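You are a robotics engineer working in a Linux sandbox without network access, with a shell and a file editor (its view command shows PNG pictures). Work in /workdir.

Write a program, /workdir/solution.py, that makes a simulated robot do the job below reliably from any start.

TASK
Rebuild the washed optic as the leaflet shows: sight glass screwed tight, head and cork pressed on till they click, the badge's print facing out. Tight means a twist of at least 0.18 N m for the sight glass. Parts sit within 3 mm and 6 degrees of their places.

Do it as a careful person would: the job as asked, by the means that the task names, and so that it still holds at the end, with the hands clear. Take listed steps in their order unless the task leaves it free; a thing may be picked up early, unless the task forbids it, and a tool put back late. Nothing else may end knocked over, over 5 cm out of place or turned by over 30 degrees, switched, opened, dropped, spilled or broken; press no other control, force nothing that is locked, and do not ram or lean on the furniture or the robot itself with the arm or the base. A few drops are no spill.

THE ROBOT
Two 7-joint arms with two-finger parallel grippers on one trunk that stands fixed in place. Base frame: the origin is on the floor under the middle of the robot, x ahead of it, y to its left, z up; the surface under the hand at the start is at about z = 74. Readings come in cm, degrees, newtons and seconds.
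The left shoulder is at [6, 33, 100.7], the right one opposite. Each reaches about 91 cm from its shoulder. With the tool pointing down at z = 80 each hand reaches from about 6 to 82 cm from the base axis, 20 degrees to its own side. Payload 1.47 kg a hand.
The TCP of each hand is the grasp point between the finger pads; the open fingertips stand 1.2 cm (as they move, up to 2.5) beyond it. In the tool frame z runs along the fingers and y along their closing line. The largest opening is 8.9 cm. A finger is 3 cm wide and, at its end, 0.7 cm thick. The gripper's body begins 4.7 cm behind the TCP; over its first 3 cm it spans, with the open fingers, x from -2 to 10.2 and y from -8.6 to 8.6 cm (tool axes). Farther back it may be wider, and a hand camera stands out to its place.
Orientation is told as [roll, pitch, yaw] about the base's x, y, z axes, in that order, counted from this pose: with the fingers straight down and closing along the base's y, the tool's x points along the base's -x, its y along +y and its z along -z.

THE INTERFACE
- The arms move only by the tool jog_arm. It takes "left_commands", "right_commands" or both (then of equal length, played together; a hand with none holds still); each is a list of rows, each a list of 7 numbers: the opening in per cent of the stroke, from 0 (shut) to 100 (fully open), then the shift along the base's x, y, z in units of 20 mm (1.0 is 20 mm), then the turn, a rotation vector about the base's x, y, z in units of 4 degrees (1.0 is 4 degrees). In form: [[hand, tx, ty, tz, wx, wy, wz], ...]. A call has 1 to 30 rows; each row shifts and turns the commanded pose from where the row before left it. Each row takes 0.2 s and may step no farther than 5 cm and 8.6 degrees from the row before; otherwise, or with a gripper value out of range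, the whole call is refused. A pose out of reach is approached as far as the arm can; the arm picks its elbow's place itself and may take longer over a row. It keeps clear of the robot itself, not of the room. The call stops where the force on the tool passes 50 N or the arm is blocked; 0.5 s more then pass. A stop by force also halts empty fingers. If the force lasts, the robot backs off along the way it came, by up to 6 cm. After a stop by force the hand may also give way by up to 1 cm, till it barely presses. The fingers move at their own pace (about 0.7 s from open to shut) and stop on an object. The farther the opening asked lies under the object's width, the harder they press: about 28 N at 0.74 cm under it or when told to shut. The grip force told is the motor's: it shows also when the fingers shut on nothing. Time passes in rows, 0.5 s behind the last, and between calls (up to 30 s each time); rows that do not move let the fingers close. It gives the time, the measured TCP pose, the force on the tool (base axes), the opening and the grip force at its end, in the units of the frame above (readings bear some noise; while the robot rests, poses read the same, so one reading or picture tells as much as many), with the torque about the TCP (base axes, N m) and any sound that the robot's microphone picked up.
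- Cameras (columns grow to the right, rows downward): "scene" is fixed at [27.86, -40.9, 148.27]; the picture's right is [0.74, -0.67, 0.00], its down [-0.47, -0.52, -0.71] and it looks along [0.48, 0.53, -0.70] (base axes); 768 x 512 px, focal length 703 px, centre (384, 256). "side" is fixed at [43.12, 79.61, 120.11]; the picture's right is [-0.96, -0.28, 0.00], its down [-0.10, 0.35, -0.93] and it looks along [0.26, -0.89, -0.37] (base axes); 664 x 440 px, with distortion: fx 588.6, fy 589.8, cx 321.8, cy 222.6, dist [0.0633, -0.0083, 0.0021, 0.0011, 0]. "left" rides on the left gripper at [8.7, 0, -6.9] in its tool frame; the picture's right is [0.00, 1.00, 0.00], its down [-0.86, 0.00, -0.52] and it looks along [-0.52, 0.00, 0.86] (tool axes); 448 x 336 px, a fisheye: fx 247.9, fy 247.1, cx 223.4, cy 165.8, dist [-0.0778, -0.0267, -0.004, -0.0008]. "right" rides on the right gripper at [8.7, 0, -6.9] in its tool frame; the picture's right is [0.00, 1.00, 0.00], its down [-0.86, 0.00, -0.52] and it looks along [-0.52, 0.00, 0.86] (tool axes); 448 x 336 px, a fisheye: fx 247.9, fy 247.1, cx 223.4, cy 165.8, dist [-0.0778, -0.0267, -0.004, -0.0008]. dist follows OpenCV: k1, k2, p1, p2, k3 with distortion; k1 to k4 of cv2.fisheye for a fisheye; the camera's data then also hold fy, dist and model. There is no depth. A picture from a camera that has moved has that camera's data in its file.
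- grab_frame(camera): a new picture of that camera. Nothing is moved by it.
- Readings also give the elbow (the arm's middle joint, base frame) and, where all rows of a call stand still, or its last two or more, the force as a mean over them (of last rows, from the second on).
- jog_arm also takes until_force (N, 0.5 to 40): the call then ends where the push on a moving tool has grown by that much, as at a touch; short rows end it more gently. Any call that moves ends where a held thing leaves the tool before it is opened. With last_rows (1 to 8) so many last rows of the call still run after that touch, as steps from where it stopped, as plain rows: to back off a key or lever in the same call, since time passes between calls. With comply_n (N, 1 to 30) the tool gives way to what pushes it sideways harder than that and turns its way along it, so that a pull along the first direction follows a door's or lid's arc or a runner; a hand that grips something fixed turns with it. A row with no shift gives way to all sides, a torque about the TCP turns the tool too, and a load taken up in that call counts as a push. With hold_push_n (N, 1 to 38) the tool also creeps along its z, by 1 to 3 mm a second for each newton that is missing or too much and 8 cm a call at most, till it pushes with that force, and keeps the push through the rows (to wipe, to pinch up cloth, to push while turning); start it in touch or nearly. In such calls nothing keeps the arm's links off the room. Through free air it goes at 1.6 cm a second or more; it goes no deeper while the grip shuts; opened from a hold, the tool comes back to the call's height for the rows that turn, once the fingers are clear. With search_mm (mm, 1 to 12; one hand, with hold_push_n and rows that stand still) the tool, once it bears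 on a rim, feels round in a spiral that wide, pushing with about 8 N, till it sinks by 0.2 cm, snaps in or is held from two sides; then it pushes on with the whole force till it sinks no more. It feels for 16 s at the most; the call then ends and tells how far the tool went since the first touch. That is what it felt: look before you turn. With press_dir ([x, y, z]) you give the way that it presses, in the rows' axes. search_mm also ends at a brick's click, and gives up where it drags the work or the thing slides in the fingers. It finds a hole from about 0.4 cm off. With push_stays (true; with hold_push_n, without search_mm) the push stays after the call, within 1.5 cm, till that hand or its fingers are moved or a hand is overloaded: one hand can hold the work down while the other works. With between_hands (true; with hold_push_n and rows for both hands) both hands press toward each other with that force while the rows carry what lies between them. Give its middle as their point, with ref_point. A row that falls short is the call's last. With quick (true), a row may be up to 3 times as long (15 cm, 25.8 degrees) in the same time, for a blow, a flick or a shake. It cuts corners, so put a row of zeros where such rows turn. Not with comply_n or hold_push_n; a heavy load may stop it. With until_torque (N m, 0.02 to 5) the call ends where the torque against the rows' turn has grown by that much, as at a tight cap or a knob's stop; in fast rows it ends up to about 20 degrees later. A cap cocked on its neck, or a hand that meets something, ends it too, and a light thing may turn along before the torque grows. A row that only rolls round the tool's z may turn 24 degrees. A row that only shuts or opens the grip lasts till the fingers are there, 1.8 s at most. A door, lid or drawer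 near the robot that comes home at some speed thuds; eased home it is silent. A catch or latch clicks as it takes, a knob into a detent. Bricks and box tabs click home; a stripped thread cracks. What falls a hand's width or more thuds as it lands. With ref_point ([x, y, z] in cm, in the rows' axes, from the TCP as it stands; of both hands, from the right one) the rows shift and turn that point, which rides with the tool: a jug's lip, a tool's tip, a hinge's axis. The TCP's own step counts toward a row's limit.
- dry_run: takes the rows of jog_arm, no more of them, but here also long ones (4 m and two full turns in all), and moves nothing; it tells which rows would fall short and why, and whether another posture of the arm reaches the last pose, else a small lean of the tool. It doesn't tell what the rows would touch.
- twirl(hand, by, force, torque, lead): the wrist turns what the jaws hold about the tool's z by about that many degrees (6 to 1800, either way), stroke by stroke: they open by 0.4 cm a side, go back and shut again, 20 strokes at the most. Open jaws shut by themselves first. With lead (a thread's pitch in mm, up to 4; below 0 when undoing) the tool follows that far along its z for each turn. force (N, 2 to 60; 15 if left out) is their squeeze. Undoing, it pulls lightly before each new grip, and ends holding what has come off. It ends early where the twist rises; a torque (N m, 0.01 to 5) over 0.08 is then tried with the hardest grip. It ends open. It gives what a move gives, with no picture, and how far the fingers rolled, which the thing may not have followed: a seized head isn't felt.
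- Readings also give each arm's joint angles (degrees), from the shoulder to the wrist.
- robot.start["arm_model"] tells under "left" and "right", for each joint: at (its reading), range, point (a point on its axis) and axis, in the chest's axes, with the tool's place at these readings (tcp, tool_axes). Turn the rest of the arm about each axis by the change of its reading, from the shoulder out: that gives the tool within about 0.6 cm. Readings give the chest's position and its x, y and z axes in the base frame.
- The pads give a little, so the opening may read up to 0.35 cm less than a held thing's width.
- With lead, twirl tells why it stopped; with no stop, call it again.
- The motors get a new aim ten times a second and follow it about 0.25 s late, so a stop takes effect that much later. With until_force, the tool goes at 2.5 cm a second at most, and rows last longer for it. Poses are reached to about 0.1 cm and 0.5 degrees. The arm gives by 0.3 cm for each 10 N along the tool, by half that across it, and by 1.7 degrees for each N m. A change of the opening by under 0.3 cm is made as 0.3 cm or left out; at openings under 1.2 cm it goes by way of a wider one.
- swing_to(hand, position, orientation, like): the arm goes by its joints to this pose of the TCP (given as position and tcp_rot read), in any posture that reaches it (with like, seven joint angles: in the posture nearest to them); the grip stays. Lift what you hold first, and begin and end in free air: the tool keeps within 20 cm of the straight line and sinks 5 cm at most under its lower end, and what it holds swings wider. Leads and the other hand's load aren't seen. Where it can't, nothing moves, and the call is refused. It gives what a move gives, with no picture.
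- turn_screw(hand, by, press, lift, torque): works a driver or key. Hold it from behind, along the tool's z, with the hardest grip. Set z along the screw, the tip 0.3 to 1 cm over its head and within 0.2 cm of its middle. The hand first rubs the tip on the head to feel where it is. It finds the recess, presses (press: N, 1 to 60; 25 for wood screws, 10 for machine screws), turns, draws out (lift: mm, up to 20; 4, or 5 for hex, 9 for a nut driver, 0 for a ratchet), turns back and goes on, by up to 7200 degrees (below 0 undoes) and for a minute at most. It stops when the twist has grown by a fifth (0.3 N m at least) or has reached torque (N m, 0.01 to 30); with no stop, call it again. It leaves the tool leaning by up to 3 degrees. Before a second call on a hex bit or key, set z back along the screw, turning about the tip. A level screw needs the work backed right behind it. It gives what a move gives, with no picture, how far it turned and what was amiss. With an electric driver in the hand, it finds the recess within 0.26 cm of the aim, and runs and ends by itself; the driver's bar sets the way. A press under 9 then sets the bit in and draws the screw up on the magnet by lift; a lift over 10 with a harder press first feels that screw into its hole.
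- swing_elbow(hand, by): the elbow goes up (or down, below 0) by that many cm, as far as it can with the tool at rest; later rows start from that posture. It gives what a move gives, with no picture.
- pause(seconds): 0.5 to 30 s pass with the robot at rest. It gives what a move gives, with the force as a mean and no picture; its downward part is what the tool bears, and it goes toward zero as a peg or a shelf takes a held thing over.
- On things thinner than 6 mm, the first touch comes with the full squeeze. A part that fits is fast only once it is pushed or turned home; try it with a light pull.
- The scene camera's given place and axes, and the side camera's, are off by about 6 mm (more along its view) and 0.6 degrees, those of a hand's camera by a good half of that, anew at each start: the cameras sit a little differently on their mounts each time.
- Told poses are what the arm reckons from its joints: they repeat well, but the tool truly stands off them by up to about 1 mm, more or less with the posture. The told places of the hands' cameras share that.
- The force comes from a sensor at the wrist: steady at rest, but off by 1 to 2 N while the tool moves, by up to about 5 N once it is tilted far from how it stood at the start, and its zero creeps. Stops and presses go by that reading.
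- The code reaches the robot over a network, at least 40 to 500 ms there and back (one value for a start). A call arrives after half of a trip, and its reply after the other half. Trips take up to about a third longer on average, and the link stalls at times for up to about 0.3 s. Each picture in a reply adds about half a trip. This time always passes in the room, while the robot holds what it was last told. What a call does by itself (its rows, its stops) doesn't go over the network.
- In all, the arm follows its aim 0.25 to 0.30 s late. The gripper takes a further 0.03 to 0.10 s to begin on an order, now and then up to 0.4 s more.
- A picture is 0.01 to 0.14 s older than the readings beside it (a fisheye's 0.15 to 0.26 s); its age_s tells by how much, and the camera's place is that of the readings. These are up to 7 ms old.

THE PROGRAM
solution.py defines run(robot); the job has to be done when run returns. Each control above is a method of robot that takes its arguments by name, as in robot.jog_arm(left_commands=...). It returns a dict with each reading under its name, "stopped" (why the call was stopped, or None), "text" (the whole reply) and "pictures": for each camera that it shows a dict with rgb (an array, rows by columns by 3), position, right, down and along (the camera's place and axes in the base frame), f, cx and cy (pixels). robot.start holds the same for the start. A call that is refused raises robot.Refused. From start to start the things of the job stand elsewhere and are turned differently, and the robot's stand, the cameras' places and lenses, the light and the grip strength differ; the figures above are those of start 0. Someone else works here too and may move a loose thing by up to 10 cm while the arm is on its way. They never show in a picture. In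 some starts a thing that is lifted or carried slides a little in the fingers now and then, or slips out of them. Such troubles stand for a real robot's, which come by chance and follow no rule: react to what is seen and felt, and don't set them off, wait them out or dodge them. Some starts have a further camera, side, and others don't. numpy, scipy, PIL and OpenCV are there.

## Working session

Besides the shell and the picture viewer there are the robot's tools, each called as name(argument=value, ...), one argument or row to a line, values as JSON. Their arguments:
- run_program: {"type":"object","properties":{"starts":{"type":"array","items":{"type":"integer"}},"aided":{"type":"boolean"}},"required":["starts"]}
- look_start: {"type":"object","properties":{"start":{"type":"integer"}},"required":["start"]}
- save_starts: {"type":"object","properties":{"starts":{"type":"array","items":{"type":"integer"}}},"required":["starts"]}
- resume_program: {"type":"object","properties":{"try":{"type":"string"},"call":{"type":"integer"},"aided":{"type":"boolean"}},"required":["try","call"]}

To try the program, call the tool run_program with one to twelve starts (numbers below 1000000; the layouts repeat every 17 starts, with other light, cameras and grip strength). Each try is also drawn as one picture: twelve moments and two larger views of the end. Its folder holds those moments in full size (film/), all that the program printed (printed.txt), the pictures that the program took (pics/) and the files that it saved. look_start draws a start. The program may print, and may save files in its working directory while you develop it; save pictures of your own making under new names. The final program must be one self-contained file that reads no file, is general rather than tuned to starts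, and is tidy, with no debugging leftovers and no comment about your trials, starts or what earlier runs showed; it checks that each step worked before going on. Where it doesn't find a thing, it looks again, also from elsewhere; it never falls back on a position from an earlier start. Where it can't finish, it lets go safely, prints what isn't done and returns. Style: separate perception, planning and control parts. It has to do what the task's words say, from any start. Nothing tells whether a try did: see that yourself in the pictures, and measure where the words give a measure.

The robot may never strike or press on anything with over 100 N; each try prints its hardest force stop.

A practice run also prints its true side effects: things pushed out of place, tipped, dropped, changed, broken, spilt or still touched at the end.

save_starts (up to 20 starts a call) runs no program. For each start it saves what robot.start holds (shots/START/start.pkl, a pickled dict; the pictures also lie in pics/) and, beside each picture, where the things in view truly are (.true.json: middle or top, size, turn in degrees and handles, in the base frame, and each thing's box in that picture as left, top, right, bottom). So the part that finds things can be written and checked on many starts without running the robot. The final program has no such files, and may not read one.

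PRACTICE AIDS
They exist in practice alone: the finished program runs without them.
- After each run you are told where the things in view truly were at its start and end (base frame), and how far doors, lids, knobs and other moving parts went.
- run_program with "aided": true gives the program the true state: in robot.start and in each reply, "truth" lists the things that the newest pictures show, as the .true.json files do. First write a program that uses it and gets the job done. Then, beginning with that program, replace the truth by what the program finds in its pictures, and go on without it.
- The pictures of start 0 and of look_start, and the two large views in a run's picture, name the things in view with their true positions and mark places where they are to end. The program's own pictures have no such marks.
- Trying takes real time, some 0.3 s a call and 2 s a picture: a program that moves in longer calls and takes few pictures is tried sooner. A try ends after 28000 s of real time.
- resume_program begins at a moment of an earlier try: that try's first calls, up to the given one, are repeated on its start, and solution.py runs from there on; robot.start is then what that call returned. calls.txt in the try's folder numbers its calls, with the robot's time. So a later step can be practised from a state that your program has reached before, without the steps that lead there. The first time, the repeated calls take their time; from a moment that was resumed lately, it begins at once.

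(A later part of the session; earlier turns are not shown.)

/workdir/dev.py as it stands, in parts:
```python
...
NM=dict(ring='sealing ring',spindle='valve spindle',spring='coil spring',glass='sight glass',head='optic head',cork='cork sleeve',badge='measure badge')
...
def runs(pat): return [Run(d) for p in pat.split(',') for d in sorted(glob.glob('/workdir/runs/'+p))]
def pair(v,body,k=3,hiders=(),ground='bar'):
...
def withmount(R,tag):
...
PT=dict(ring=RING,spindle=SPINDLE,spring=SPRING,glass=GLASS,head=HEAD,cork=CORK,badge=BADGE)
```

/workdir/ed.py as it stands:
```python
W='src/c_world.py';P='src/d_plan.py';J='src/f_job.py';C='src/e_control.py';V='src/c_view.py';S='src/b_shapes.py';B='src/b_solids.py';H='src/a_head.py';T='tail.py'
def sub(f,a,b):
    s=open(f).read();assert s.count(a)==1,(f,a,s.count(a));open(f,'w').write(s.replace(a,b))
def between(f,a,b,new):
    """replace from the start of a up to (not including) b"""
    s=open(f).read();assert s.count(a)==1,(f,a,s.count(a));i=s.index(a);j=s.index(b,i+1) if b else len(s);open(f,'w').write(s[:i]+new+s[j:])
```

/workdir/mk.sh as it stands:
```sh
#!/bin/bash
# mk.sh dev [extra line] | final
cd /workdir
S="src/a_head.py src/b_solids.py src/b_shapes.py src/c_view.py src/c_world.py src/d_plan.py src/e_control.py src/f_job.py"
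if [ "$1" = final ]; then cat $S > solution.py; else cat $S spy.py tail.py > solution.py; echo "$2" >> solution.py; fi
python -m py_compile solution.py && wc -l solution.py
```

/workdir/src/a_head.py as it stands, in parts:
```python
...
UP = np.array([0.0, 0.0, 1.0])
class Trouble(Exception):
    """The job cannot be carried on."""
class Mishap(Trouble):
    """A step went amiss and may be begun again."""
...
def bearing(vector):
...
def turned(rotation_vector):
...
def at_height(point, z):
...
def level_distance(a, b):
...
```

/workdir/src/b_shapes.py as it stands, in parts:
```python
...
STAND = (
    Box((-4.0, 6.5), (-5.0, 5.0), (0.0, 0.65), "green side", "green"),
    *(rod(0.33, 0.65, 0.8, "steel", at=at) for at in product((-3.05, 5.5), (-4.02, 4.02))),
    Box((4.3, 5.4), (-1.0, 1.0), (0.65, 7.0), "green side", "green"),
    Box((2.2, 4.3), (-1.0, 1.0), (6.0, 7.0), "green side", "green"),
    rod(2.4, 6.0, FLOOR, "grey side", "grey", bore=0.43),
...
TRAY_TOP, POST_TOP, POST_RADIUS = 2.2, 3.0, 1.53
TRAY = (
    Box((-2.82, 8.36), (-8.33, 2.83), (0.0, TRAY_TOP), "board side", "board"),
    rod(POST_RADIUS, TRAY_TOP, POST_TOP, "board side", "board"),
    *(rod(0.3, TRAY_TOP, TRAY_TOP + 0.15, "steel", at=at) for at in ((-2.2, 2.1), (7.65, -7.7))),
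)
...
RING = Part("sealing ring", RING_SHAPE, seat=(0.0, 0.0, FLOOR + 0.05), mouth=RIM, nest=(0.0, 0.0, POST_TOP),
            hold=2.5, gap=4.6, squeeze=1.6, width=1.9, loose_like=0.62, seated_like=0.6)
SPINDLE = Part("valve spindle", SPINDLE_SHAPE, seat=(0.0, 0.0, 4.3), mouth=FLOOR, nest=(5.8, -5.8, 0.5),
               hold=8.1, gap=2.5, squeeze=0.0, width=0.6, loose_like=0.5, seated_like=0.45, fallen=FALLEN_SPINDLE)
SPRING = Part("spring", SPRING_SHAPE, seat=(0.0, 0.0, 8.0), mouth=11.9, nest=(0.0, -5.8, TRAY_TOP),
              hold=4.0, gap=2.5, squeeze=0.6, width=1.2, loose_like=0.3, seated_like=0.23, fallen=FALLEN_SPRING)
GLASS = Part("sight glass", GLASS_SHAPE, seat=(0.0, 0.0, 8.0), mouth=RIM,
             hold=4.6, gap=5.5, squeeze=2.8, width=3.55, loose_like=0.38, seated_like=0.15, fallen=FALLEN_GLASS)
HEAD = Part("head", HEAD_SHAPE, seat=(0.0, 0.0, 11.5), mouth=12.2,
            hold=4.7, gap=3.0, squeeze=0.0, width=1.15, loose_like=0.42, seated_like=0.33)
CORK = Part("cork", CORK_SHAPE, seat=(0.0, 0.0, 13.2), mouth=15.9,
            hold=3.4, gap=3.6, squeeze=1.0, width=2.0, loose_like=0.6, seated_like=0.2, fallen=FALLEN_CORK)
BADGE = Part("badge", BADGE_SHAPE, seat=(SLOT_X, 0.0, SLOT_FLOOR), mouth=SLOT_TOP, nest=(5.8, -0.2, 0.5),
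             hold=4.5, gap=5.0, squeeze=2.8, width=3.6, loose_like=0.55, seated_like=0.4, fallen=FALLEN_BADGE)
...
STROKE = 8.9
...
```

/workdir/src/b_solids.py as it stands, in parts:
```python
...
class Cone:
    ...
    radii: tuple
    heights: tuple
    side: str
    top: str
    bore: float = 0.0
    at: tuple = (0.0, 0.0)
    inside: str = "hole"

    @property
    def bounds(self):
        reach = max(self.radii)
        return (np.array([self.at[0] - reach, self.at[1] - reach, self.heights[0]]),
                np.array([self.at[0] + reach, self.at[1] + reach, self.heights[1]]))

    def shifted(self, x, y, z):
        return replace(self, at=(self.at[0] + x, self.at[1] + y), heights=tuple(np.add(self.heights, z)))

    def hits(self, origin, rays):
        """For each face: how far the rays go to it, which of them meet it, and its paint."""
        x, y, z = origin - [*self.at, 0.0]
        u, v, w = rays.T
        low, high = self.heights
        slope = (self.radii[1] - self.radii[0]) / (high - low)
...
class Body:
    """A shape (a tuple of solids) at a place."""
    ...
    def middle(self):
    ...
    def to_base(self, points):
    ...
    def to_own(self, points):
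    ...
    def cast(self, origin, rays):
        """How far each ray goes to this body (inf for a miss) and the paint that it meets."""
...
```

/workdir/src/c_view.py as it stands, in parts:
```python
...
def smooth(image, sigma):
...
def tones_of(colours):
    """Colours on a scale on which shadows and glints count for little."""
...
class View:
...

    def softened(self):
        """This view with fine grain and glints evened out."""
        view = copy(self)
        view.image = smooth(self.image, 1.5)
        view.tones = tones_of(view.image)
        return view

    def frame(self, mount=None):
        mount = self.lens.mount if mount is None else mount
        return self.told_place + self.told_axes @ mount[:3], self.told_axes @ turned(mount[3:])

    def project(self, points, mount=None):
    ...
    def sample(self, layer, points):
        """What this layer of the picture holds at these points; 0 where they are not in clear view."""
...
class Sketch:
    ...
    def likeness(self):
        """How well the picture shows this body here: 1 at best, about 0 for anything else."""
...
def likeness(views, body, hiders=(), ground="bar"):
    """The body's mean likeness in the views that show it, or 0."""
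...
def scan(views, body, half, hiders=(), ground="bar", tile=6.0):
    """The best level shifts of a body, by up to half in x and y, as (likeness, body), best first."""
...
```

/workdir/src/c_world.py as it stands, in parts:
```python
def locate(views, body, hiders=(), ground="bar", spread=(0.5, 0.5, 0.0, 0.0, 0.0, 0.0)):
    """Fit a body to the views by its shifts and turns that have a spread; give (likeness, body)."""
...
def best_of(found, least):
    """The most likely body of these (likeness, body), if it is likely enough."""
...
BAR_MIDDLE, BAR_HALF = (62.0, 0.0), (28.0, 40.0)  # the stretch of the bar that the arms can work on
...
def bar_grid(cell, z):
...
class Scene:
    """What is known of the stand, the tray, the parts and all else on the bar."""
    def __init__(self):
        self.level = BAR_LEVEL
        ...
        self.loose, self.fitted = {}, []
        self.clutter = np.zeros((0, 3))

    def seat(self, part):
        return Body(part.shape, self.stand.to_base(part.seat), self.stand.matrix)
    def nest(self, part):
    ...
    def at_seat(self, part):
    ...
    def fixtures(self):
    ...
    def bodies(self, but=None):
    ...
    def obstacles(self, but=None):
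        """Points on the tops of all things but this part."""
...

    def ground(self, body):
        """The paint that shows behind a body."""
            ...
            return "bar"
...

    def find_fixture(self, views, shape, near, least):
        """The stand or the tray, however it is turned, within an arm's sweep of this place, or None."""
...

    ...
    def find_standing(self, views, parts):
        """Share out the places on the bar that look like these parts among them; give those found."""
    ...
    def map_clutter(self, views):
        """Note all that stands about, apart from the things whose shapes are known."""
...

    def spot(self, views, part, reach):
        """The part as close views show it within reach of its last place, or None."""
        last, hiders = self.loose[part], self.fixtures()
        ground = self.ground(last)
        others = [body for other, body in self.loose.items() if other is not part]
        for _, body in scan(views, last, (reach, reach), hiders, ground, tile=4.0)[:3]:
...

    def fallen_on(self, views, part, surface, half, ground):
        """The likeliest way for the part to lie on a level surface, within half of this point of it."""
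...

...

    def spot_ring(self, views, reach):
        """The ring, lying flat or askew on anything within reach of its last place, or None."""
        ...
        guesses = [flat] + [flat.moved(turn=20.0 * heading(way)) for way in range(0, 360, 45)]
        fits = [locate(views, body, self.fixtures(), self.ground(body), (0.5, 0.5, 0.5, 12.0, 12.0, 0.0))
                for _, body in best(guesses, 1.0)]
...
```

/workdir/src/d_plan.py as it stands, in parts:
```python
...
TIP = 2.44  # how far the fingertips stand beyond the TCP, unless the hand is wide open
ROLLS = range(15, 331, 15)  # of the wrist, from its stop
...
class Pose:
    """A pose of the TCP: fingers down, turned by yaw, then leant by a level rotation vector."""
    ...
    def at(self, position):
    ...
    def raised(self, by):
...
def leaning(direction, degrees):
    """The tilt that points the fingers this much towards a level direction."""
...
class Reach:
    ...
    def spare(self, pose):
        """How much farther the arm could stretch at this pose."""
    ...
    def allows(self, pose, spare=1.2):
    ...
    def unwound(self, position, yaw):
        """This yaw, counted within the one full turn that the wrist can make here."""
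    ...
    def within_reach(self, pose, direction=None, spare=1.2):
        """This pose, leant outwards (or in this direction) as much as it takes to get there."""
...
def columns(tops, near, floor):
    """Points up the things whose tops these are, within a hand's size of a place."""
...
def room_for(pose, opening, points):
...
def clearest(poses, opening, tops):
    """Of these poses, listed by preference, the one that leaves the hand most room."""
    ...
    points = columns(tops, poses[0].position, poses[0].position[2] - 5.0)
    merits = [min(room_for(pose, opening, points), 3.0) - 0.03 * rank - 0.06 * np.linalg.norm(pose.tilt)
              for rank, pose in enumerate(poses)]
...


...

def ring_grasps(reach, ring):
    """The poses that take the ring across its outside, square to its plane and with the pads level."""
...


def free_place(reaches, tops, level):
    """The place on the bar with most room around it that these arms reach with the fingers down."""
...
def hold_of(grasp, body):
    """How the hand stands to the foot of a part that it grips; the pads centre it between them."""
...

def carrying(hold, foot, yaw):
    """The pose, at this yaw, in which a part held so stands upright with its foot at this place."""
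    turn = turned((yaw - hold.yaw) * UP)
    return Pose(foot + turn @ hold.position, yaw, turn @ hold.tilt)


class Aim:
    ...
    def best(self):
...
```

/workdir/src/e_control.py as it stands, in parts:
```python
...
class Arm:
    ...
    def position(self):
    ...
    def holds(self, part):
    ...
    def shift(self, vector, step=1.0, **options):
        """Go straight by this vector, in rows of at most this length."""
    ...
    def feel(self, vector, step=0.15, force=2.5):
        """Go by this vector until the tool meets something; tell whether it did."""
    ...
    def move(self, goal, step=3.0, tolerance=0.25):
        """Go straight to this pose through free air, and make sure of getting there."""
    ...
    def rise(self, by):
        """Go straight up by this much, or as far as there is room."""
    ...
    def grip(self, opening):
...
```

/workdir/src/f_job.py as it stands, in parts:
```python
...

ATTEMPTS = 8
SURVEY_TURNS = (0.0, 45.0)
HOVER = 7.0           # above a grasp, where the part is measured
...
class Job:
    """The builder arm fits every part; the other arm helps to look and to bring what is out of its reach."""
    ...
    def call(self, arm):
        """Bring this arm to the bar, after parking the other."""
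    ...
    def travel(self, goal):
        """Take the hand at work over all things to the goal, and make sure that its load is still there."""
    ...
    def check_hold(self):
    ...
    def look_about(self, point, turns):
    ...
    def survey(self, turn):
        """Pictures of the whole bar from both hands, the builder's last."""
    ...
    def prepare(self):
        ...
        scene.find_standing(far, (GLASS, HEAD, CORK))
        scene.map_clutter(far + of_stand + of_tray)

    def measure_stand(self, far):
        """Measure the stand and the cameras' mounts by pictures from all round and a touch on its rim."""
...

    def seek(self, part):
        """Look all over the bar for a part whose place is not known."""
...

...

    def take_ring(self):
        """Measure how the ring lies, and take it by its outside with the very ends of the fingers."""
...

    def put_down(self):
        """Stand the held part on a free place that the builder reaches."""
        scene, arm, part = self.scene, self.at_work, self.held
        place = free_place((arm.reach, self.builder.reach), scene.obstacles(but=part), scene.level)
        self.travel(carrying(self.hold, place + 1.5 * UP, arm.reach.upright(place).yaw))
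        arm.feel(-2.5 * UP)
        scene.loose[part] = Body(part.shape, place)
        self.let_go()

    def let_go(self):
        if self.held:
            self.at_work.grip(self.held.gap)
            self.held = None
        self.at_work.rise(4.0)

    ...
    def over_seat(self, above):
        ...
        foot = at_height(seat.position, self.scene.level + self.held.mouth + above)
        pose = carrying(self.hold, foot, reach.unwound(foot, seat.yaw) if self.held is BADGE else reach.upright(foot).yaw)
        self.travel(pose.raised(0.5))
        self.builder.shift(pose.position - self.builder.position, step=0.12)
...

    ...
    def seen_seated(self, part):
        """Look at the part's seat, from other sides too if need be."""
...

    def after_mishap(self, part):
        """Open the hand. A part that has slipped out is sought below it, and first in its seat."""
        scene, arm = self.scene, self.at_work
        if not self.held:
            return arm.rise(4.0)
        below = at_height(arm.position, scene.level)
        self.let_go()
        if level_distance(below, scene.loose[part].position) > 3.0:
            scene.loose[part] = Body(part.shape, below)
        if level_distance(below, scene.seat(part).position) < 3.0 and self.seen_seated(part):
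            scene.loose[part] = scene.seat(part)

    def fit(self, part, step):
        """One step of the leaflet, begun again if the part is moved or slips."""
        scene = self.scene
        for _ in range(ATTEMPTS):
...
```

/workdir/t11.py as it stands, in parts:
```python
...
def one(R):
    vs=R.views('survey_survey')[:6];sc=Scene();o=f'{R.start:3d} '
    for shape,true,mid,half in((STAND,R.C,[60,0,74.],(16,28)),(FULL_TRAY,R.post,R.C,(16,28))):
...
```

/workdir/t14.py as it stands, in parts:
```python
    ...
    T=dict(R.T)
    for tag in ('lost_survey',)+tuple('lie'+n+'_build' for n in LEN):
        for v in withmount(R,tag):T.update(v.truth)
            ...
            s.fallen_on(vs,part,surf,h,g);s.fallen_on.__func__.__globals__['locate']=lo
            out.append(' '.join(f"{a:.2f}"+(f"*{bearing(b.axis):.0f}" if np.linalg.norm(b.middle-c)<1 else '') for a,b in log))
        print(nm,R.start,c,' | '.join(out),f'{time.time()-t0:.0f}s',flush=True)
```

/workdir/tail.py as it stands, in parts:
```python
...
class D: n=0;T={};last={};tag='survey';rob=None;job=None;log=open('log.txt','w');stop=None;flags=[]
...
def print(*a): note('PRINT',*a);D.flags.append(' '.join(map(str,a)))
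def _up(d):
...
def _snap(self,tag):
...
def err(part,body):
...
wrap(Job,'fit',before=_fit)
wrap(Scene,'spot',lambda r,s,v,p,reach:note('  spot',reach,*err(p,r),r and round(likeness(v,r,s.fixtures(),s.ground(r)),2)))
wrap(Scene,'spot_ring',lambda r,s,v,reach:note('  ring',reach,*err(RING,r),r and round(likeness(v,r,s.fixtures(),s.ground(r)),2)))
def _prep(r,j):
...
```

```bash
cd /workdir && cat > p2.py <<'E'
from ed import *
between(V,'    def softened(self):','    def frame(self','''    def with_image(self, image):
        view = copy(self)
        view.image, view.tones = image, tones_of(image)
        return view

    def softened(self):
        """This view with fine grain and glints evened out."""
        return self.with_image(smooth(self.image, 1.5))

    def changes(self, older, level):
        """What is new since the nearest of these older views; all else looks like the bare bar."""
        old = min(older, key=lambda view: np.linalg.norm(view.told_place - self.told_place))
        place, axes = self.frame()
        rays = self.lens.rays @ axes.T
        pixels = np.float32(old.project(place + rays * (level - place[2]) / rays[..., 2:].clip(max=-0.05)))
        before = cv2.remap(old.image, pixels, None, cv2.INTER_LINEAR, borderMode=cv2.BORDER_REPLICATE)
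        return self.with_image(smooth(self.image + 0.02, 1.0) / smooth(before + 0.02, 1.0))

''')
between(W,'    def fallen_on(self','    def spot_ring(self','''    def surface(self, place, on_tray):
        return at_height(place, self.level + TRAY_TOP * on_tray)

    def rests(self, views, part, point, half, hiders, ground="bar"):
        """The likeliest ways for a part to stand or lie on a level surface within half of this point of it."""
        fallen = part.fallen
        guesses = [Body(part.shape, point)]
        guesses += [fallen.body(point, way, fallen.rests[0]) for way in range(0, 360, 24) if fallen]
        fit = lambda body: locate(views, body, hiders, ground, (0.5, 0.5, 0.0, 0.0, 0.0, 10.0 * body.lies))
        upright, *lying = [scan(views, guess, half, hiders, ground, tile=8.0)[:1] for guess in guesses]
        found = [fit(body) for _, body in upright]
        body = best_of(sum(lying, []), 0.1)
        if body:
            _, body = fit(body)
            found += [fit(fallen.body(at_height(body.middle, point[2]), bearing(body.axis) + turn, rest))
                      for turn in fallen.turns for rest in fallen.rests]
        return found

''')
E
python p2.py && cat > t15.py <<'E'
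from dev import *
RS=runs('047_*');LEN=dict(cork=2.4,glass=4.2,spring=3,spindle=7.6,badge=3.4,head=4.4)
for R in RS:
    if R.start not in eval(sys.argv[1]):continue
    T=dict(R.T);old=list(withmount(R,'survey_survey'));new=list(withmount(R,'lost_survey'))[:6]
    for tag in ('lost_survey',)+tuple('lie'+n+'_build' for n in LEN):
        for v in withmount(R,tag):T.update(v.truth)
    vs=[v.changes(old,74.) for v in new]
    if R.start==2:cv2.imwrite('v/a.png',np.vstack([np.hstack([np.clip(v.image[:,:,::-1]*128*v.open[...,None],0,255).astype(np.uint8) for v in vs[k:k+3]]) for k in (0,3)]))
    s=Scene();s.stand=Body(STAND,R.C);s.tray=Body(TRAY,R.post)
    for nm in ('cork','glass','spring','spindle','badge'):
        part=PT[nm];t=T[NM[nm]];c=np.array(t['centre']);t0=time.time();out=[]
        if not 75<t['tilt']<105 and R.start not in(1,5):continue
        hid=[s.stand,s.tray]+[Body(PT[k].shape,np.array(R.T[NM[k]]['centre'])-[0,0,LEN[k]/2]) for k in LEN]
        for surf,h in ((at_height(BAR_MIDDLE,74.),BAR_HALF),(s.tray.to_base([2.8,-2.8,TRAY_TOP]),(6,6))):
            f=s.rests(vs,part,surf,h,hid)
            out.append(' '.join(('' if b.lies else 'U')+f"{a:.2f}"+(f"*{bearing(b.axis):.0f}" if level_distance(b.middle,c)<1 else '') for a,b in f)+(str(np.round(f[-1][1].middle[:2])) if f else ''))
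        print(nm,R.start,c,t['tilt'],' | '.join(out),f'{time.time()-t0:.0f}s',flush=True)
E
(timeout 570 python t15.py 1,2,11 > v/o1.txt 2>&1 & timeout 570 python t15.py 4,5,6 > v/o2.txt 2>&1; wait); cat v/o1.txt v/o2.txt | sort
```

```text
badge 1 [69.5 20.7 76.9] 34 U0.54 0.00 0.00 0.00 0.00[73. 21.] | U0.31*0 0.17 0.11*134 0.15*-137 0.17*-44[70. 21.] 76s
badge 11 [69.4 18.4 74.1] 90 U0.22*0 0.39 -0.10 -0.14 -0.13[74. 20.] | U0.01 0.23*-156 0.25*-69 0.26*18 0.26*114[69. 18.] 81s
badge 4 [74.5  9.1 74.1] 90 U0.51 0.94*-5 0.87*90 0.85*178 0.88*-93[74.  9.] | U0.18 0.58 0.57 0.59 0.57[73.  9.] 77s
cork 1 [60.7 -5.7 75. ] 93 U0.39 0.00 0.00[65. 14.] | U0.28 0.44 0.43[70. 22.] 72s
cork 5 [ 55.9 -10.8  75.2] 0 U0.00 0.54 0.53[70. 27.] | U0.48 -0.05 -0.06[65. 17.] 73s
glass 1 [52.9  0.8 76.1] 0 U0.56 0.54[49. 17.] | U0.14 0.15[68. 20.] 84s
glass 5 [45.4  3.7 76.1] 0 U0.21*0 -0.12[48. -7.] | U0.20 0.17[62. 21.] 89s
spindle 1 [69.5 15.  78.3] 0 U0.22 0.00 0.00 0.00 0.00[71. 15.] | U0.21 0.41 0.23 0.27 0.41[68. 16.] 82s
spindle 11 [61.1 17.2 77. ] 97 U0.14 0.17 0.17 0.17 0.17[32. 28.] | U0.21 0.32*-113 0.27 0.26 0.33[62. 17.] 79s
spindle 4 [63.4  7.1 76.9] 98 U0.44*0 0.31 0.24 0.32 0.30[78.  2.] | U0.19 0.49 0.42 0.43 0.47[66.  3.] 75s
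spindle 5 [60.5 16.9 77. ] 97 U0.44 0.00 0.00 0.00 0.04[66. 23.] | U0.23 0.49*148 0.47*158 0.46*-24 0.43*-33[61. 17.] 80s
spring 1 [69.  16.2 76.8] 90 U0.51*0 0.00[71. 17.] | U0.41 0.69*76[69. 16.] 67s
spring 4 [67.6  3.4 76.8] 90 U0.70*0 0.00[70.  4.] | U0.52*0 0.73*-155[67.  4.] 65s
spring 5 [58.7 15.  77.7] 0 U0.32 0.35[49. -6.] | U0.30 0.51[59. 18.] 68s
```

View /workdir/v/a.png

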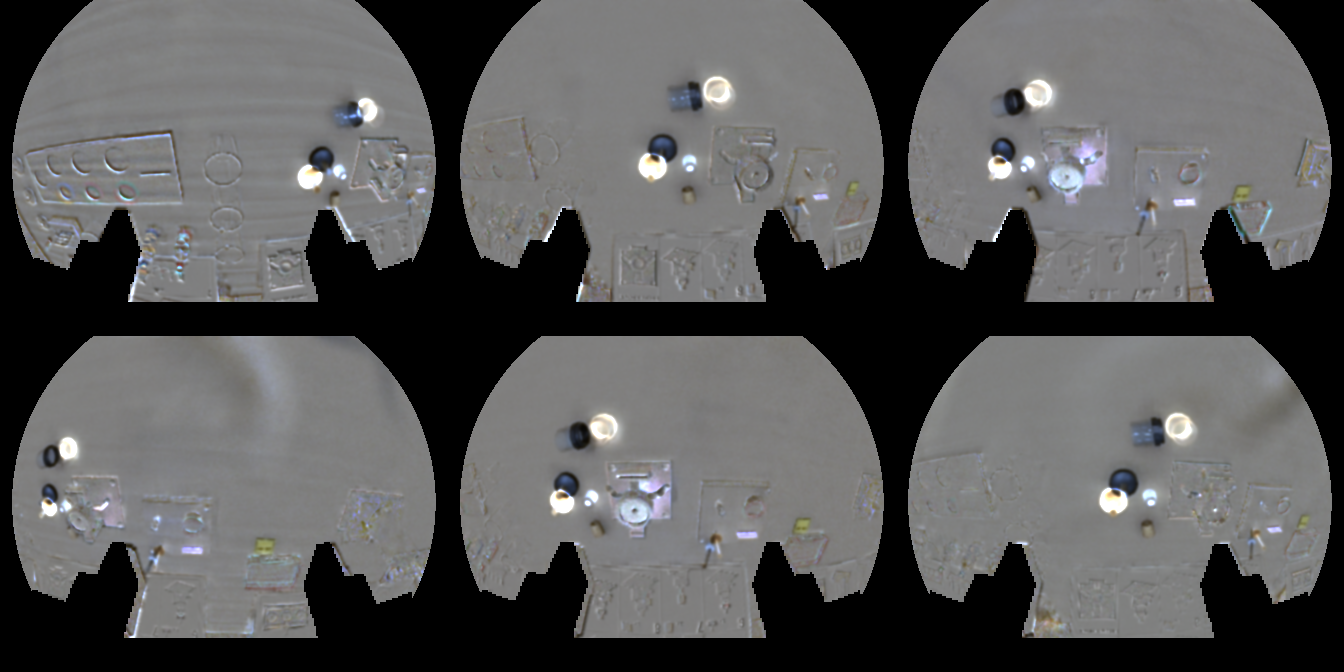

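```bash
cd /workdir && cat > p3.py <<'E'
from ed import *
between(V,'    def with_image(self','    def frame(self','''    def softened(self):
        """This view with fine grain and glints evened out."""
        view = copy(self)
        view.image = smooth(self.image, 1.5)
        view.tones = tones_of(view.image)
        return view

    def change(self, older, level):
        """How much each pixel has changed since the nearest of these older views, soft shadows aside."""
        old = min(older, key=lambda view: np.linalg.norm(view.told_place - self.told_place))
        place, axes = self.frame()
        rays = self.lens.rays @ axes.T
        pixels = np.float32(old.project(place + rays * (level - place[2]) / rays[..., 2:].clip(max=-0.05)))
        before = cv2.remap(old.tones, pixels, None, cv2.INTER_LINEAR, borderMode=cv2.BORDER_REPLICATE)
        return np.linalg.norm(smooth(self.tones - before, 2.0), axis=2)

    def past(self, bodies):
        """Where the picture looks well past all these bodies."""
        place, axes = self.frame()
        rays = self.lens.rays.reshape(-1, 3) @ axes.T
        met = np.any([np.isfinite(body.cast(place, rays)[0]) for body in bodies], axis=0)
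        return ~ndimage.binary_dilation(met.reshape(self.open.shape), iterations=7)

''')
between(W,'    def surface(self','    def spot_ring(self','''    def under(self, points):
        """The points of the tray's top, or else of the bar, under these."""
        low, high = TRAY[0].bounds
        own = self.tray.to_own(points)
        on_tray = np.all((own > low) & (own < high) | (UP > 0), axis=-1, keepdims=True)
        return points * [1.0, 1.0, 0.0] + (self.level + TRAY_TOP * on_tray) * UP

    def changed_places(self, views, part):
        """Where the bar and the tray have changed since the first survey, unless another part accounts for it."""
        known = [self.stand, *map(self.seat, self.fitted)]
        known += [body for places in (self.first, self.loose) for other, body in places.items() if other is not part]
        places = self.under(bar_grid(0.4, 0.0))
        points, changes = places + 0.6 * UP, []
        for view in views:
            change = view.sample(view.change(self.first_views, self.level), points)
            changes.append(np.ma.masked_where(view.sample(view.past(known), points) < 0.99, change))
        change = np.ma.median(np.ma.stack(changes), axis=0).filled(0.0)
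        peaks = (change == ndimage.maximum_filter(change, size=15)) & (change > 0.05)
        self.dbg=change,np.sort(-change[peaks]),np.ma.stack(changes)
        return places[peaks][np.argsort(-change[peaks])]

''')
E
python p3.py && cat > t15.py <<'E'
from dev import *
RS=runs('047_*');LEN=dict(cork=2.4,glass=4.2,spring=3,spindle=7.6,badge=3.4,head=4.4,ring=.5);ims=[]
for R in RS:
    T=dict(R.T);old=list(withmount(R,'survey_survey'));new=list(withmount(R,'lost_survey'))[:6]
    for tag in ('lost_survey',)+tuple('lie'+n+'_build' for n in LEN):
        for v in withmount(R,tag):T.update(v.truth)
    s=Scene();s.stand=Body(STAND,R.C);s.tray=Body(TRAY,R.post);s.first_views=old
    s.first={PT[k]:Body(PT[k].shape,np.array(R.T[NM[k]]['centre'])-[0,0,LEN[k]/2]) for k in LEN}
    s.loose={PT[k]:Body(PT[k].shape,np.array(T[NM[k]]['centre'])-[0,0,LEN[k]/2]) for k in LEN if T[NM[k]]['tilt']<8}
    t0=time.time();P=s.changed_places(new,None);out=[]
    for p,c in list(zip(P,-s.dbg[1]))[:11]:
        d,k=min((level_distance(p,T[NM[k]]['centre']),k) for k in LEN);out.append(f"{c:.2f}:"+(f"{k}{d:.1f}" if d<3 else f"({p[0]:.0f},{p[1]:.0f})"))
    print(R.start,[k for k in LEN if T[NM[k]]['tilt']>30],' '.join(out),round(time.time()-t0))
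    ims.append(cv2.resize(np.clip(s.dbg[0][::-1,::-1]*800,0,255).astype(np.uint8),None,fx=2,fy=2))
cv2.imwrite('v/a.png',np.vstack([np.hstack(ims[:3]),np.hstack(ims[3:])]))
E
python t15.py
```

```text
1 ['cork', 'spring', 'badge'] 0.34:cork1.0 0.22:spring0.6 0.14:(32,30) 0.08:(32,23) 0.08:(92,-37) 0.07:(85,-44) 0.07:(61,13) 0.07:(83,-37) 0.07:(49,20) 0.06:(63,-33) 0.06:(79,-40) 0
11 ['spindle', 'badge'] 0.36:badge0.2 0.34:spindle0.5 0.25:ring1.6 0.14:(42,19) 0.13:(32,29) 0.09:(93,-29) 0.09:(84,-10) 0.08:glass3.0 0.07:(78,38) 0.07:(77,42) 0.07:glass3.0 0
2 ['cork', 'glass', 'badge'] 0.66:glass1.8 0.41:cork0.9 0.39:badge0.7 0.16:(94,35) 0.15:(49,-0) 0.12:(94,-30) 0.11:(73,-35) 0.11:(74,14) 0.10:(88,-34) 0.10:(80,-11) 0.09:(70,43) 0
4 ['glass', 'spring', 'spindle', 'badge'] 0.63:glass0.2 0.45:spindle0.7 0.29:badge0.4 0.28:spring0.2 0.21:(89,36) 0.16:(72,14) 0.16:(83,27) 0.12:(89,29) 0.12:(31,33) 0.11:(59,44) 0.10:(64,41) 0
5 ['spindle', 'badge'] 0.34:spindle0.9 0.28:badge0.9 0.08:(44,1) 0.07:(92,40) 0.07:(76,34) 0.07:(77,-43) 0.06:(69,37) 0.06:(50,-5) 0.06:(72,41) 0.06:(76,-40) 0.06:(61,-33) 1
6 ['cork', 'glass', 'spring', 'spindle', 'badge'] 0.70:glass1.4 0.30:spindle0.5 0.29:cork1.1 0.16:(93,-32) 0.15:badge2.2 0.11:(83,-38) 0.10:(52,14) 0.09:(55,-30) 0.09:(91,-43) 0.08:(55,-37) 0.07:(49,14) 1
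```

View /workdir/v/a.png

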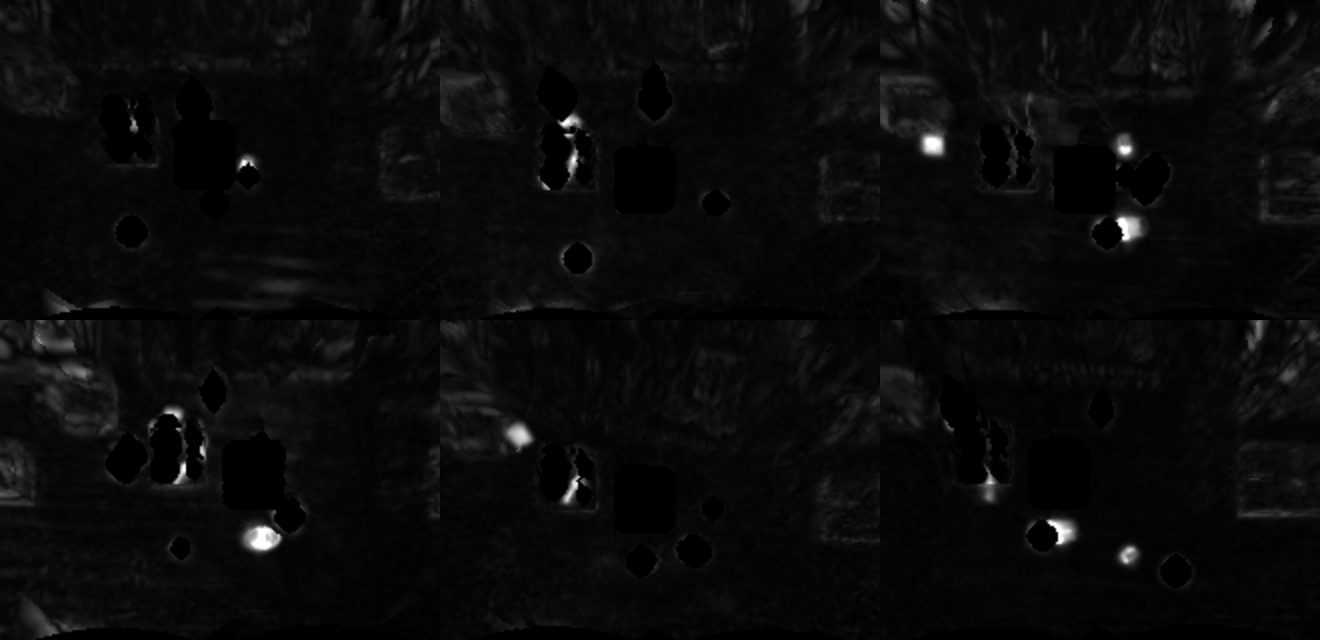

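```bash
cd /workdir && cat > p4.py <<'E'
from ed import *
sub(V,'''has changed since the nearest of these older views, soft shadows aside."""''','''has changed since the nearest of these older views."""''')
sub(V,'iterations=7)','iterations=5)')
sub(W,'''        self.clutter = np.zeros((0, 3))
''','''        self.clutter = np.zeros((0, 3))
        self.first, self.first_views = {}, []  # the parts and the whole bar before the work began
''')
sub(W,'''& (change > 0.05)
        self.dbg=change,np.sort(-change[peaks]),np.ma.stack(changes)
        return places[peaks][np.argsort(-change[peaks])]
''','''& (change > 0.15)
        return list(places[peaks][np.argsort(-change[peaks])])

    def spot_fallen(self, views, part, place):
        """The ways in which close views show the part on its side near this place, as (likeness, body)."""
        fallen, hiders, views = part.fallen, self.bodies(but=part), [view.softened() for view in views]
        place = self.under(place)
        ground = self.ground(place)
        fit = lambda body: locate(views, body, hiders, ground, (0.5, 0.5, 0.0, 0.0, 0.0, 10.0))
        guesses = (fallen.body(place, way, fallen.rests[0]) for way in range(0, 360, 24))
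        rough = sorted((pair for guess in guesses for pair in scan(views, guess, (2.5, 2.5), hiders, ground)[:1]),
                       key=lambda pair: -pair[0])
        body = best_of((fit(body) for _, body in rough[:3]), 0.0)
        found = [fit(fallen.body(at_height(body.middle, place[2]), bearing(body.axis) + turn, rest))
                 for turn in fallen.turns for rest in fallen.rests if body]
        return [pair for pair in found if pair[0] > fallen.like]

    def spot_dropped(self, views, part, place):
        """The ways in which close views show the part near this place, upright too, as (likeness, body)."""
        nested = part.nest and level_distance(place, self.nest(part).position) < 2.5
        upright = self.spot(views, part, self.first[part] if nested else Body(part.shape, self.under(place)), 2.5)
        found = self.spot_fallen(views, part, place) if part.fallen else []
        if upright:
            soft = [view.softened() for view in views]
            found.append((likeness(soft, upright, self.fixtures(), self.ground(upright.position)), upright))
        return found
''')
between(W,'    def ground(self','    def find_fixture','''    def ground(self, place):
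        """The paint that shows behind what rests at this place."""
        if place[2] < self.level + 0.25:
            return "bar"
        return "grey" if level_distance(place, self.stand.position) < 6.0 else "shaded board"

''')
sub(W,'''    def spot(self, views, part, reach):
        """The part as close views show it within reach of its last place, or None."""
        last, hiders = self.loose[part], self.fixtures()
        ground = self.ground(last)
''','''    def spot(self, views, part, last, reach):
        """The upright part as close views show it within reach of where it last was, or None."""
        hiders, ground = self.fixtures(), self.ground(last.position)
''')
sub(W,'self.fixtures(), self.ground(body), (0.5','self.fixtures(), self.ground(body.position), (0.5')

# planning
sub(P,'''    @property
    def matrix(self):
        return turned(self.tilt)''','''    @property
    def lean(self):
        return np.linalg.norm(self.tilt)

    @property
    def matrix(self):
        return turned(self.tilt)''')
sub(P,'0.06 * np.linalg.norm(pose.tilt)','0.06 * pose.lean')
sub(P,'''def ring_grasps(''','''def fallen_grasps(reach, part, body):
    """The poses that take a fallen part from above: first with the camera towards its top, then its foot."""
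    way, poses = bearing(body.axis), []
    for turn, along in product((180.0, 0.0), (0.0, 0.5)):
        tips = body.to_base([part.fallen.depth, 0.0, part.fallen.hold + along])
        roll = np.clip(reach.roll(tips, way + turn), ROLLS[0] - 5.0, ROLLS[-1] + 5.0)
        pose = Pose(tips + TIP * UP, reach.yaw(tips, roll), leaning(way, 90.0 - body.lean))
        pose = reach.within_reach(pose.raised(3.0), spare=1.0)
        poses.append(pose.at(tips - TIP * pose.matrix[:, 2]))
    return poses


def ring_grasps(''')
sub(P,'''def carrying(hold, foot, yaw):
    """The pose, at this yaw, in which a part held so stands upright with its foot at this place."""
''','''def righted_hold(grasp, body):
    """How the hand will stand to the foot of a fallen part once that is upright; None if the grasp is unfit."""
    camera, _, fingers = grasp.matrix.T @ body.matrix
    if camera[2] < 0.0 or fingers[2] > 0.04 or abs(fingers[1]) > 0.05:
        return None
    return Pose(body.to_own(grasp.position) * [1.0, 0.0, 1.0], 180.0, leaning(0.0, np.degrees(np.arccos(-fingers[2]))))


def tipped(hold, most):
    """This hold, with the part tipped about its foot until the hand leans no more than this."""
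    less = hold.tilt * min(0.0, most / max(hold.lean, 1.0) - 1.0)
    return Pose(turned(less) @ hold.position, hold.yaw, hold.tilt + less)


def carrying(hold, foot, yaw):
    """The pose, at this yaw, in which a part held so has its foot at this place."""
''')

# job
sub(J,'ATTEMPTS = 8','ATTEMPTS = 10')
sub(J,'''        scene.map_clutter(far + of_stand + of_tray)
''','''        scene.map_clutter(far + of_stand + of_tray)
        scene.first, scene.first_views = dict(scene.loose), far[:len(far) // (1 + SURVEY_TURNS.index(turn))]
''')
between(J,'    def seek(self','    def take_ring(self','''    def arm_for(self, place):
        """The builder if it reaches this place with the fingers down, else the arm that reaches best."""
        if self.builder.reach.allows(Pose(place), spare=1.0):
            return self.builder
        return max(self.arms, key=lambda arm: arm.reach.spare(Pose(place)))

    def trace(self, part, views, last=None):
        """Look closely for a part where the bar has changed, and where it last was; tell whether it is found."""
        scene, found = self.scene, []
        places = [place for place in scene.changed_places(views, part)
                  if self.arm_for(place).reach.spare(Pose(place + 12.0 * UP)) > -15.0][:3]
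        if last is not None and all(level_distance(last, place) > 2.0 for place in places):
            places.append(last)
        for place in places:
            self.call(self.arm_for(place + 9.0 * UP)).opening = STROKE
            found += scene.spot_dropped(self.look_about(at_height(place, scene.level + 13.0), (90.0, 0.0)), part, place)
        if found:
            scene.loose[part] = best_of(found, 0.0)
        return bool(found)

    def seek(self, part):
        """Look all over the bar for a part whose place is not known."""
        scene = self.scene
        wanted = [other for other in (GLASS, HEAD, CORK) if other not in scene.fitted and other is not part]
        for turn in SURVEY_TURNS:
            views = self.survey(turn)
            if (not turn and self.trace(part, views)
                    or part in scene.find_standing(views + self.last_views, wanted + [part])):
                return
        raise Trouble(f"the {part.name} is not to be seen")

    # Taking and putting down

    def fetch(self, part):
        """End with the part upright in the builder's hand; if it is held unfitly, put it down and take it anew."""
        scene = self.scene
        if part not in scene.loose:
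            self.seek(part)
        if part is RING:
            return self.take_ring()
        for _ in range(5):
            body = scene.loose[part]
            nested = part.nest and not body.lies
            self.take(self.builder if nested else self.arm_for(body.position + (part.hold + 5.0) * UP), part)
            if self.at_work is self.builder and not scene.loose[part].lies and (part.nest or not self.hold.lean):
                return
            self.put_down()
        raise Mishap(f"the {part.name} cannot be held fitly")

    def note(self, part, body, within):
        """Note where a part was seen; to be measured well, it had to be about where it was."""
        last = self.scene.loose.pop(part)
        if body is None:
            raise Mishap(f"the {part.name} is not where it was")
        self.scene.loose[part] = body
        if level_distance(body.middle, last.middle) > within:
            raise Mishap(f"the {part.name} has been moved")

    def measure(self, part):
        """Look at a part from two sides, or from three if it has fallen over."""
        scene, last = self.scene, self.scene.loose[part]
        if last.lies:
            views = self.look_about(at_height(last.middle, scene.level + 13.0), (180.0, 90.0, 0.0))
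            return self.note(part, best_of(scene.spot_fallen(views, part, last.middle), 0.0), within=2.0)
        height = min(last.position[2] + part.hold + HOVER, self.at_work.reach.under_lamps)
        views = self.last_views = self.look_about(at_height(last.position, height), (90.0, 0.0))
        self.note(part, scene.spot(views, part, last, 2.0) or scene.spot(views[-1:], part, last, 12.0), within=1.0)

    def take(self, arm, part):
        """Measure a part from close by, grip it and lift it. A fallen one is carried upright if the grasp allows."""
        scene = self.scene
        self.call(arm).opening = part.gap
        if not scene.at_seat(part):
            self.measure(part)
        body = scene.loose[part]
        options = (fallen_grasps if body.lies else grasps)(arm.reach, part, body)
        grasp = clearest(options, part.gap, scene.obstacles(but=part))
        self.travel(arm.reach.within_reach(grasp.raised(5.0), spare=0.7))
        arm.move(grasp.raised(4.0), step=0.25, tolerance=0.12)
        if arm.feel(grasp.raised(0.6 * body.lies).position - arm.position, step=0.5, force=4.0):
            raise Mishap(f"something is in the way to the {part.name}")
        if body.lies and arm.feel(grasp.position - arm.position, step=0.1):
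            arm.shift(0.1 * UP)
        arm.grip(part.squeeze)
        if not arm.holds(part):
            arm.grip(part.gap)
            raise Mishap(f"the {part.name} is not between the fingers")
        grasp = grasp.at(arm.position)
        self.held, self.hold = part, hold_of(grasp, body)
        if arm.feel(1.0 * UP, step=0.3, force=10.0) and arm.holds(part):
            raise Mishap(f"the {part.name} does not come up")
        arm.rise(4.0)
        self.check_hold()
        if body.lies and (arm is self.builder or not part.nest) and righted_hold(grasp, body):
            self.hold, scene.loose[part] = righted_hold(grasp, body), Body(part.shape, scene.under(body.middle))

''')
between(J,'    def put_down(self','    def let_go(self','''    def put_down(self):
        """Set the held part on a free place that the builder reaches. Tipped a little, it rights itself."""
        scene, arm, part = self.scene, self.at_work, self.held
        body = scene.loose[part]
        place = free_place((arm.reach, self.builder.reach), scene.obstacles(but=part), scene.level)
        place = place + (body.position[2] - scene.under(body.middle)[2] if body.lies else 0.0) * UP
        turn = 90.0 if body.lies else 180.0 if self.hold.lean > 45.0 else 0.0
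        yaw = arm.reach.upright(place).yaw + arm.reach.sign * turn
        self.travel(carrying(tipped(self.hold, 70.0), place + 2.0 * UP, yaw))
        arm.feel(-3.0 * UP)
        scene.loose[part] = Body(body.shape, place, turned((yaw - self.hold.yaw) * UP) @ body.matrix)
        self.let_go()

''')
sub(J,'''        pose = carrying(self.hold, foot, reach.unwound(foot, seat.yaw) if self.held is BADGE else reach.upright(foot).yaw)
''','''        yaw = seat.yaw if self.held is BADGE else reach.upright(foot).yaw
        pose = carrying(self.hold, foot, reach.unwound(foot, yaw + 180.0 * (self.hold.lean > 45.0)))
''')
between(J,'    def after_mishap(self','    def fit(self','''    def after_mishap(self, part):
        """Open the hand. A part that has slipped out is sought in its seat, and then all over the bar."""
        scene, arm = self.scene, self.at_work
        if not self.held:
            return arm.rise(4.0)
        below = scene.under(arm.position)
        self.let_go()
        if level_distance(below, scene.loose[part].position) > 3.0:
            scene.loose[part] = Body(part.shape, below)
        if level_distance(below, scene.seat(part).position) < 3.0 and self.seen_seated(part):
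            scene.loose[part] = scene.seat(part)
        else:
            self.trace(part, self.survey(0.0), scene.loose[part].middle)

''')
sub(T,"lambda r,s,v,p,reach:note('  spot',reach,*err(p,r),r and round(likeness(v,r,s.fixtures(),s.ground(r)),2))","lambda r,s,v,p,l,reach:note('  spot',reach,*err(p,r),r and round(likeness(v,r,s.fixtures(),s.ground(r.position)),2))")
sub(T,"r and round(likeness(v,r,s.fixtures(),s.ground(r)),2)))\ndef _prep","r and round(likeness(v,r,s.fixtures(),s.ground(r.position)),2)))\nwrap(Scene,'spot_fallen',lambda r,s,v,p,pl:note('  fallen',pl[:2],[(round(a,2),round(bearing(b.axis)),round(b.lean)) for a,b in r],*err(p,best_of(r,0))))\nwrap(Scene,'changed_places',lambda r,s,v,p:note('  changed',*[x[:2].round() for x in r[:5]],'true',D.T.get(NM[p],{}).get('centre')))\ndef _prep")
E
python p4.py && ./mk.sh dev && grep -n "first_views" src/*.py
```

```text
1839 solution.py
src/c_world.py:70:        self.first, self.first_views = {}, []  # the parts and the whole bar before the work began
src/c_world.py:197:            change = view.sample(view.change(self.first_views, self.level), points)
src/f_job.py:103:        scene.first, scene.first_views = dict(scene.loose), far[:len(far) // (1 + SURVEY_TURNS.index(turn))]
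```

```bash
cd /workdir && python - <<'E'
from ed import *
sub(J,"dict(scene.loose), far[:len(far) // (1 + SURVEY_TURNS.index(turn))]","dict(scene.loose), far")
E
cat > x_fall.py <<'E'
_take=Job.take;D.todo=list(DROPS)
def take(self,arm,part):
    _take(self,arm,part)
    if part not in D.todo:return
    D.todo.remove(part);rng=np.random.default_rng(int(abs(arm.position[0])*1000+abs(arm.position[1])*77)+SEED)
    p0=arm.pose;up=arm.reach.within_reach(p0.raised(rng.uniform(1,3)));arm.move(up)
    lean={SPINDLE:12,SPRING:30,GLASS:40,CORK:40,BADGE:15,HEAD:50}[part]
    for k in range(20):
        q=replace(up,tilt=up.tilt+leaning(rng.uniform(0,360),lean))
        if arm.reach.allows(q) and q.lean<50 and room_for(q,arm.opening,columns(self.scene.obstacles(but=part),q.position,70))>1:arm.move(q);break
    arm.grip(arm.width+.6);D.rob.pause(seconds=2);arm.move(up);_up(D.rob.grab_frame(camera='scene'));_snap(arm,'x');t=D.T[NM[part]]
    note('DROP',t['centre'],t['tilt']);D.flags.append(f"DROP {part.name} {t['tilt']}");self.check_hold()
Job.take=take
E
./mk.sh dev "DROPS=[SPINDLE,SPRING,GLASS,CORK,BADGE];SEED=0
$(cat x_fall.py)"
```

```text
1852 solution.py
```

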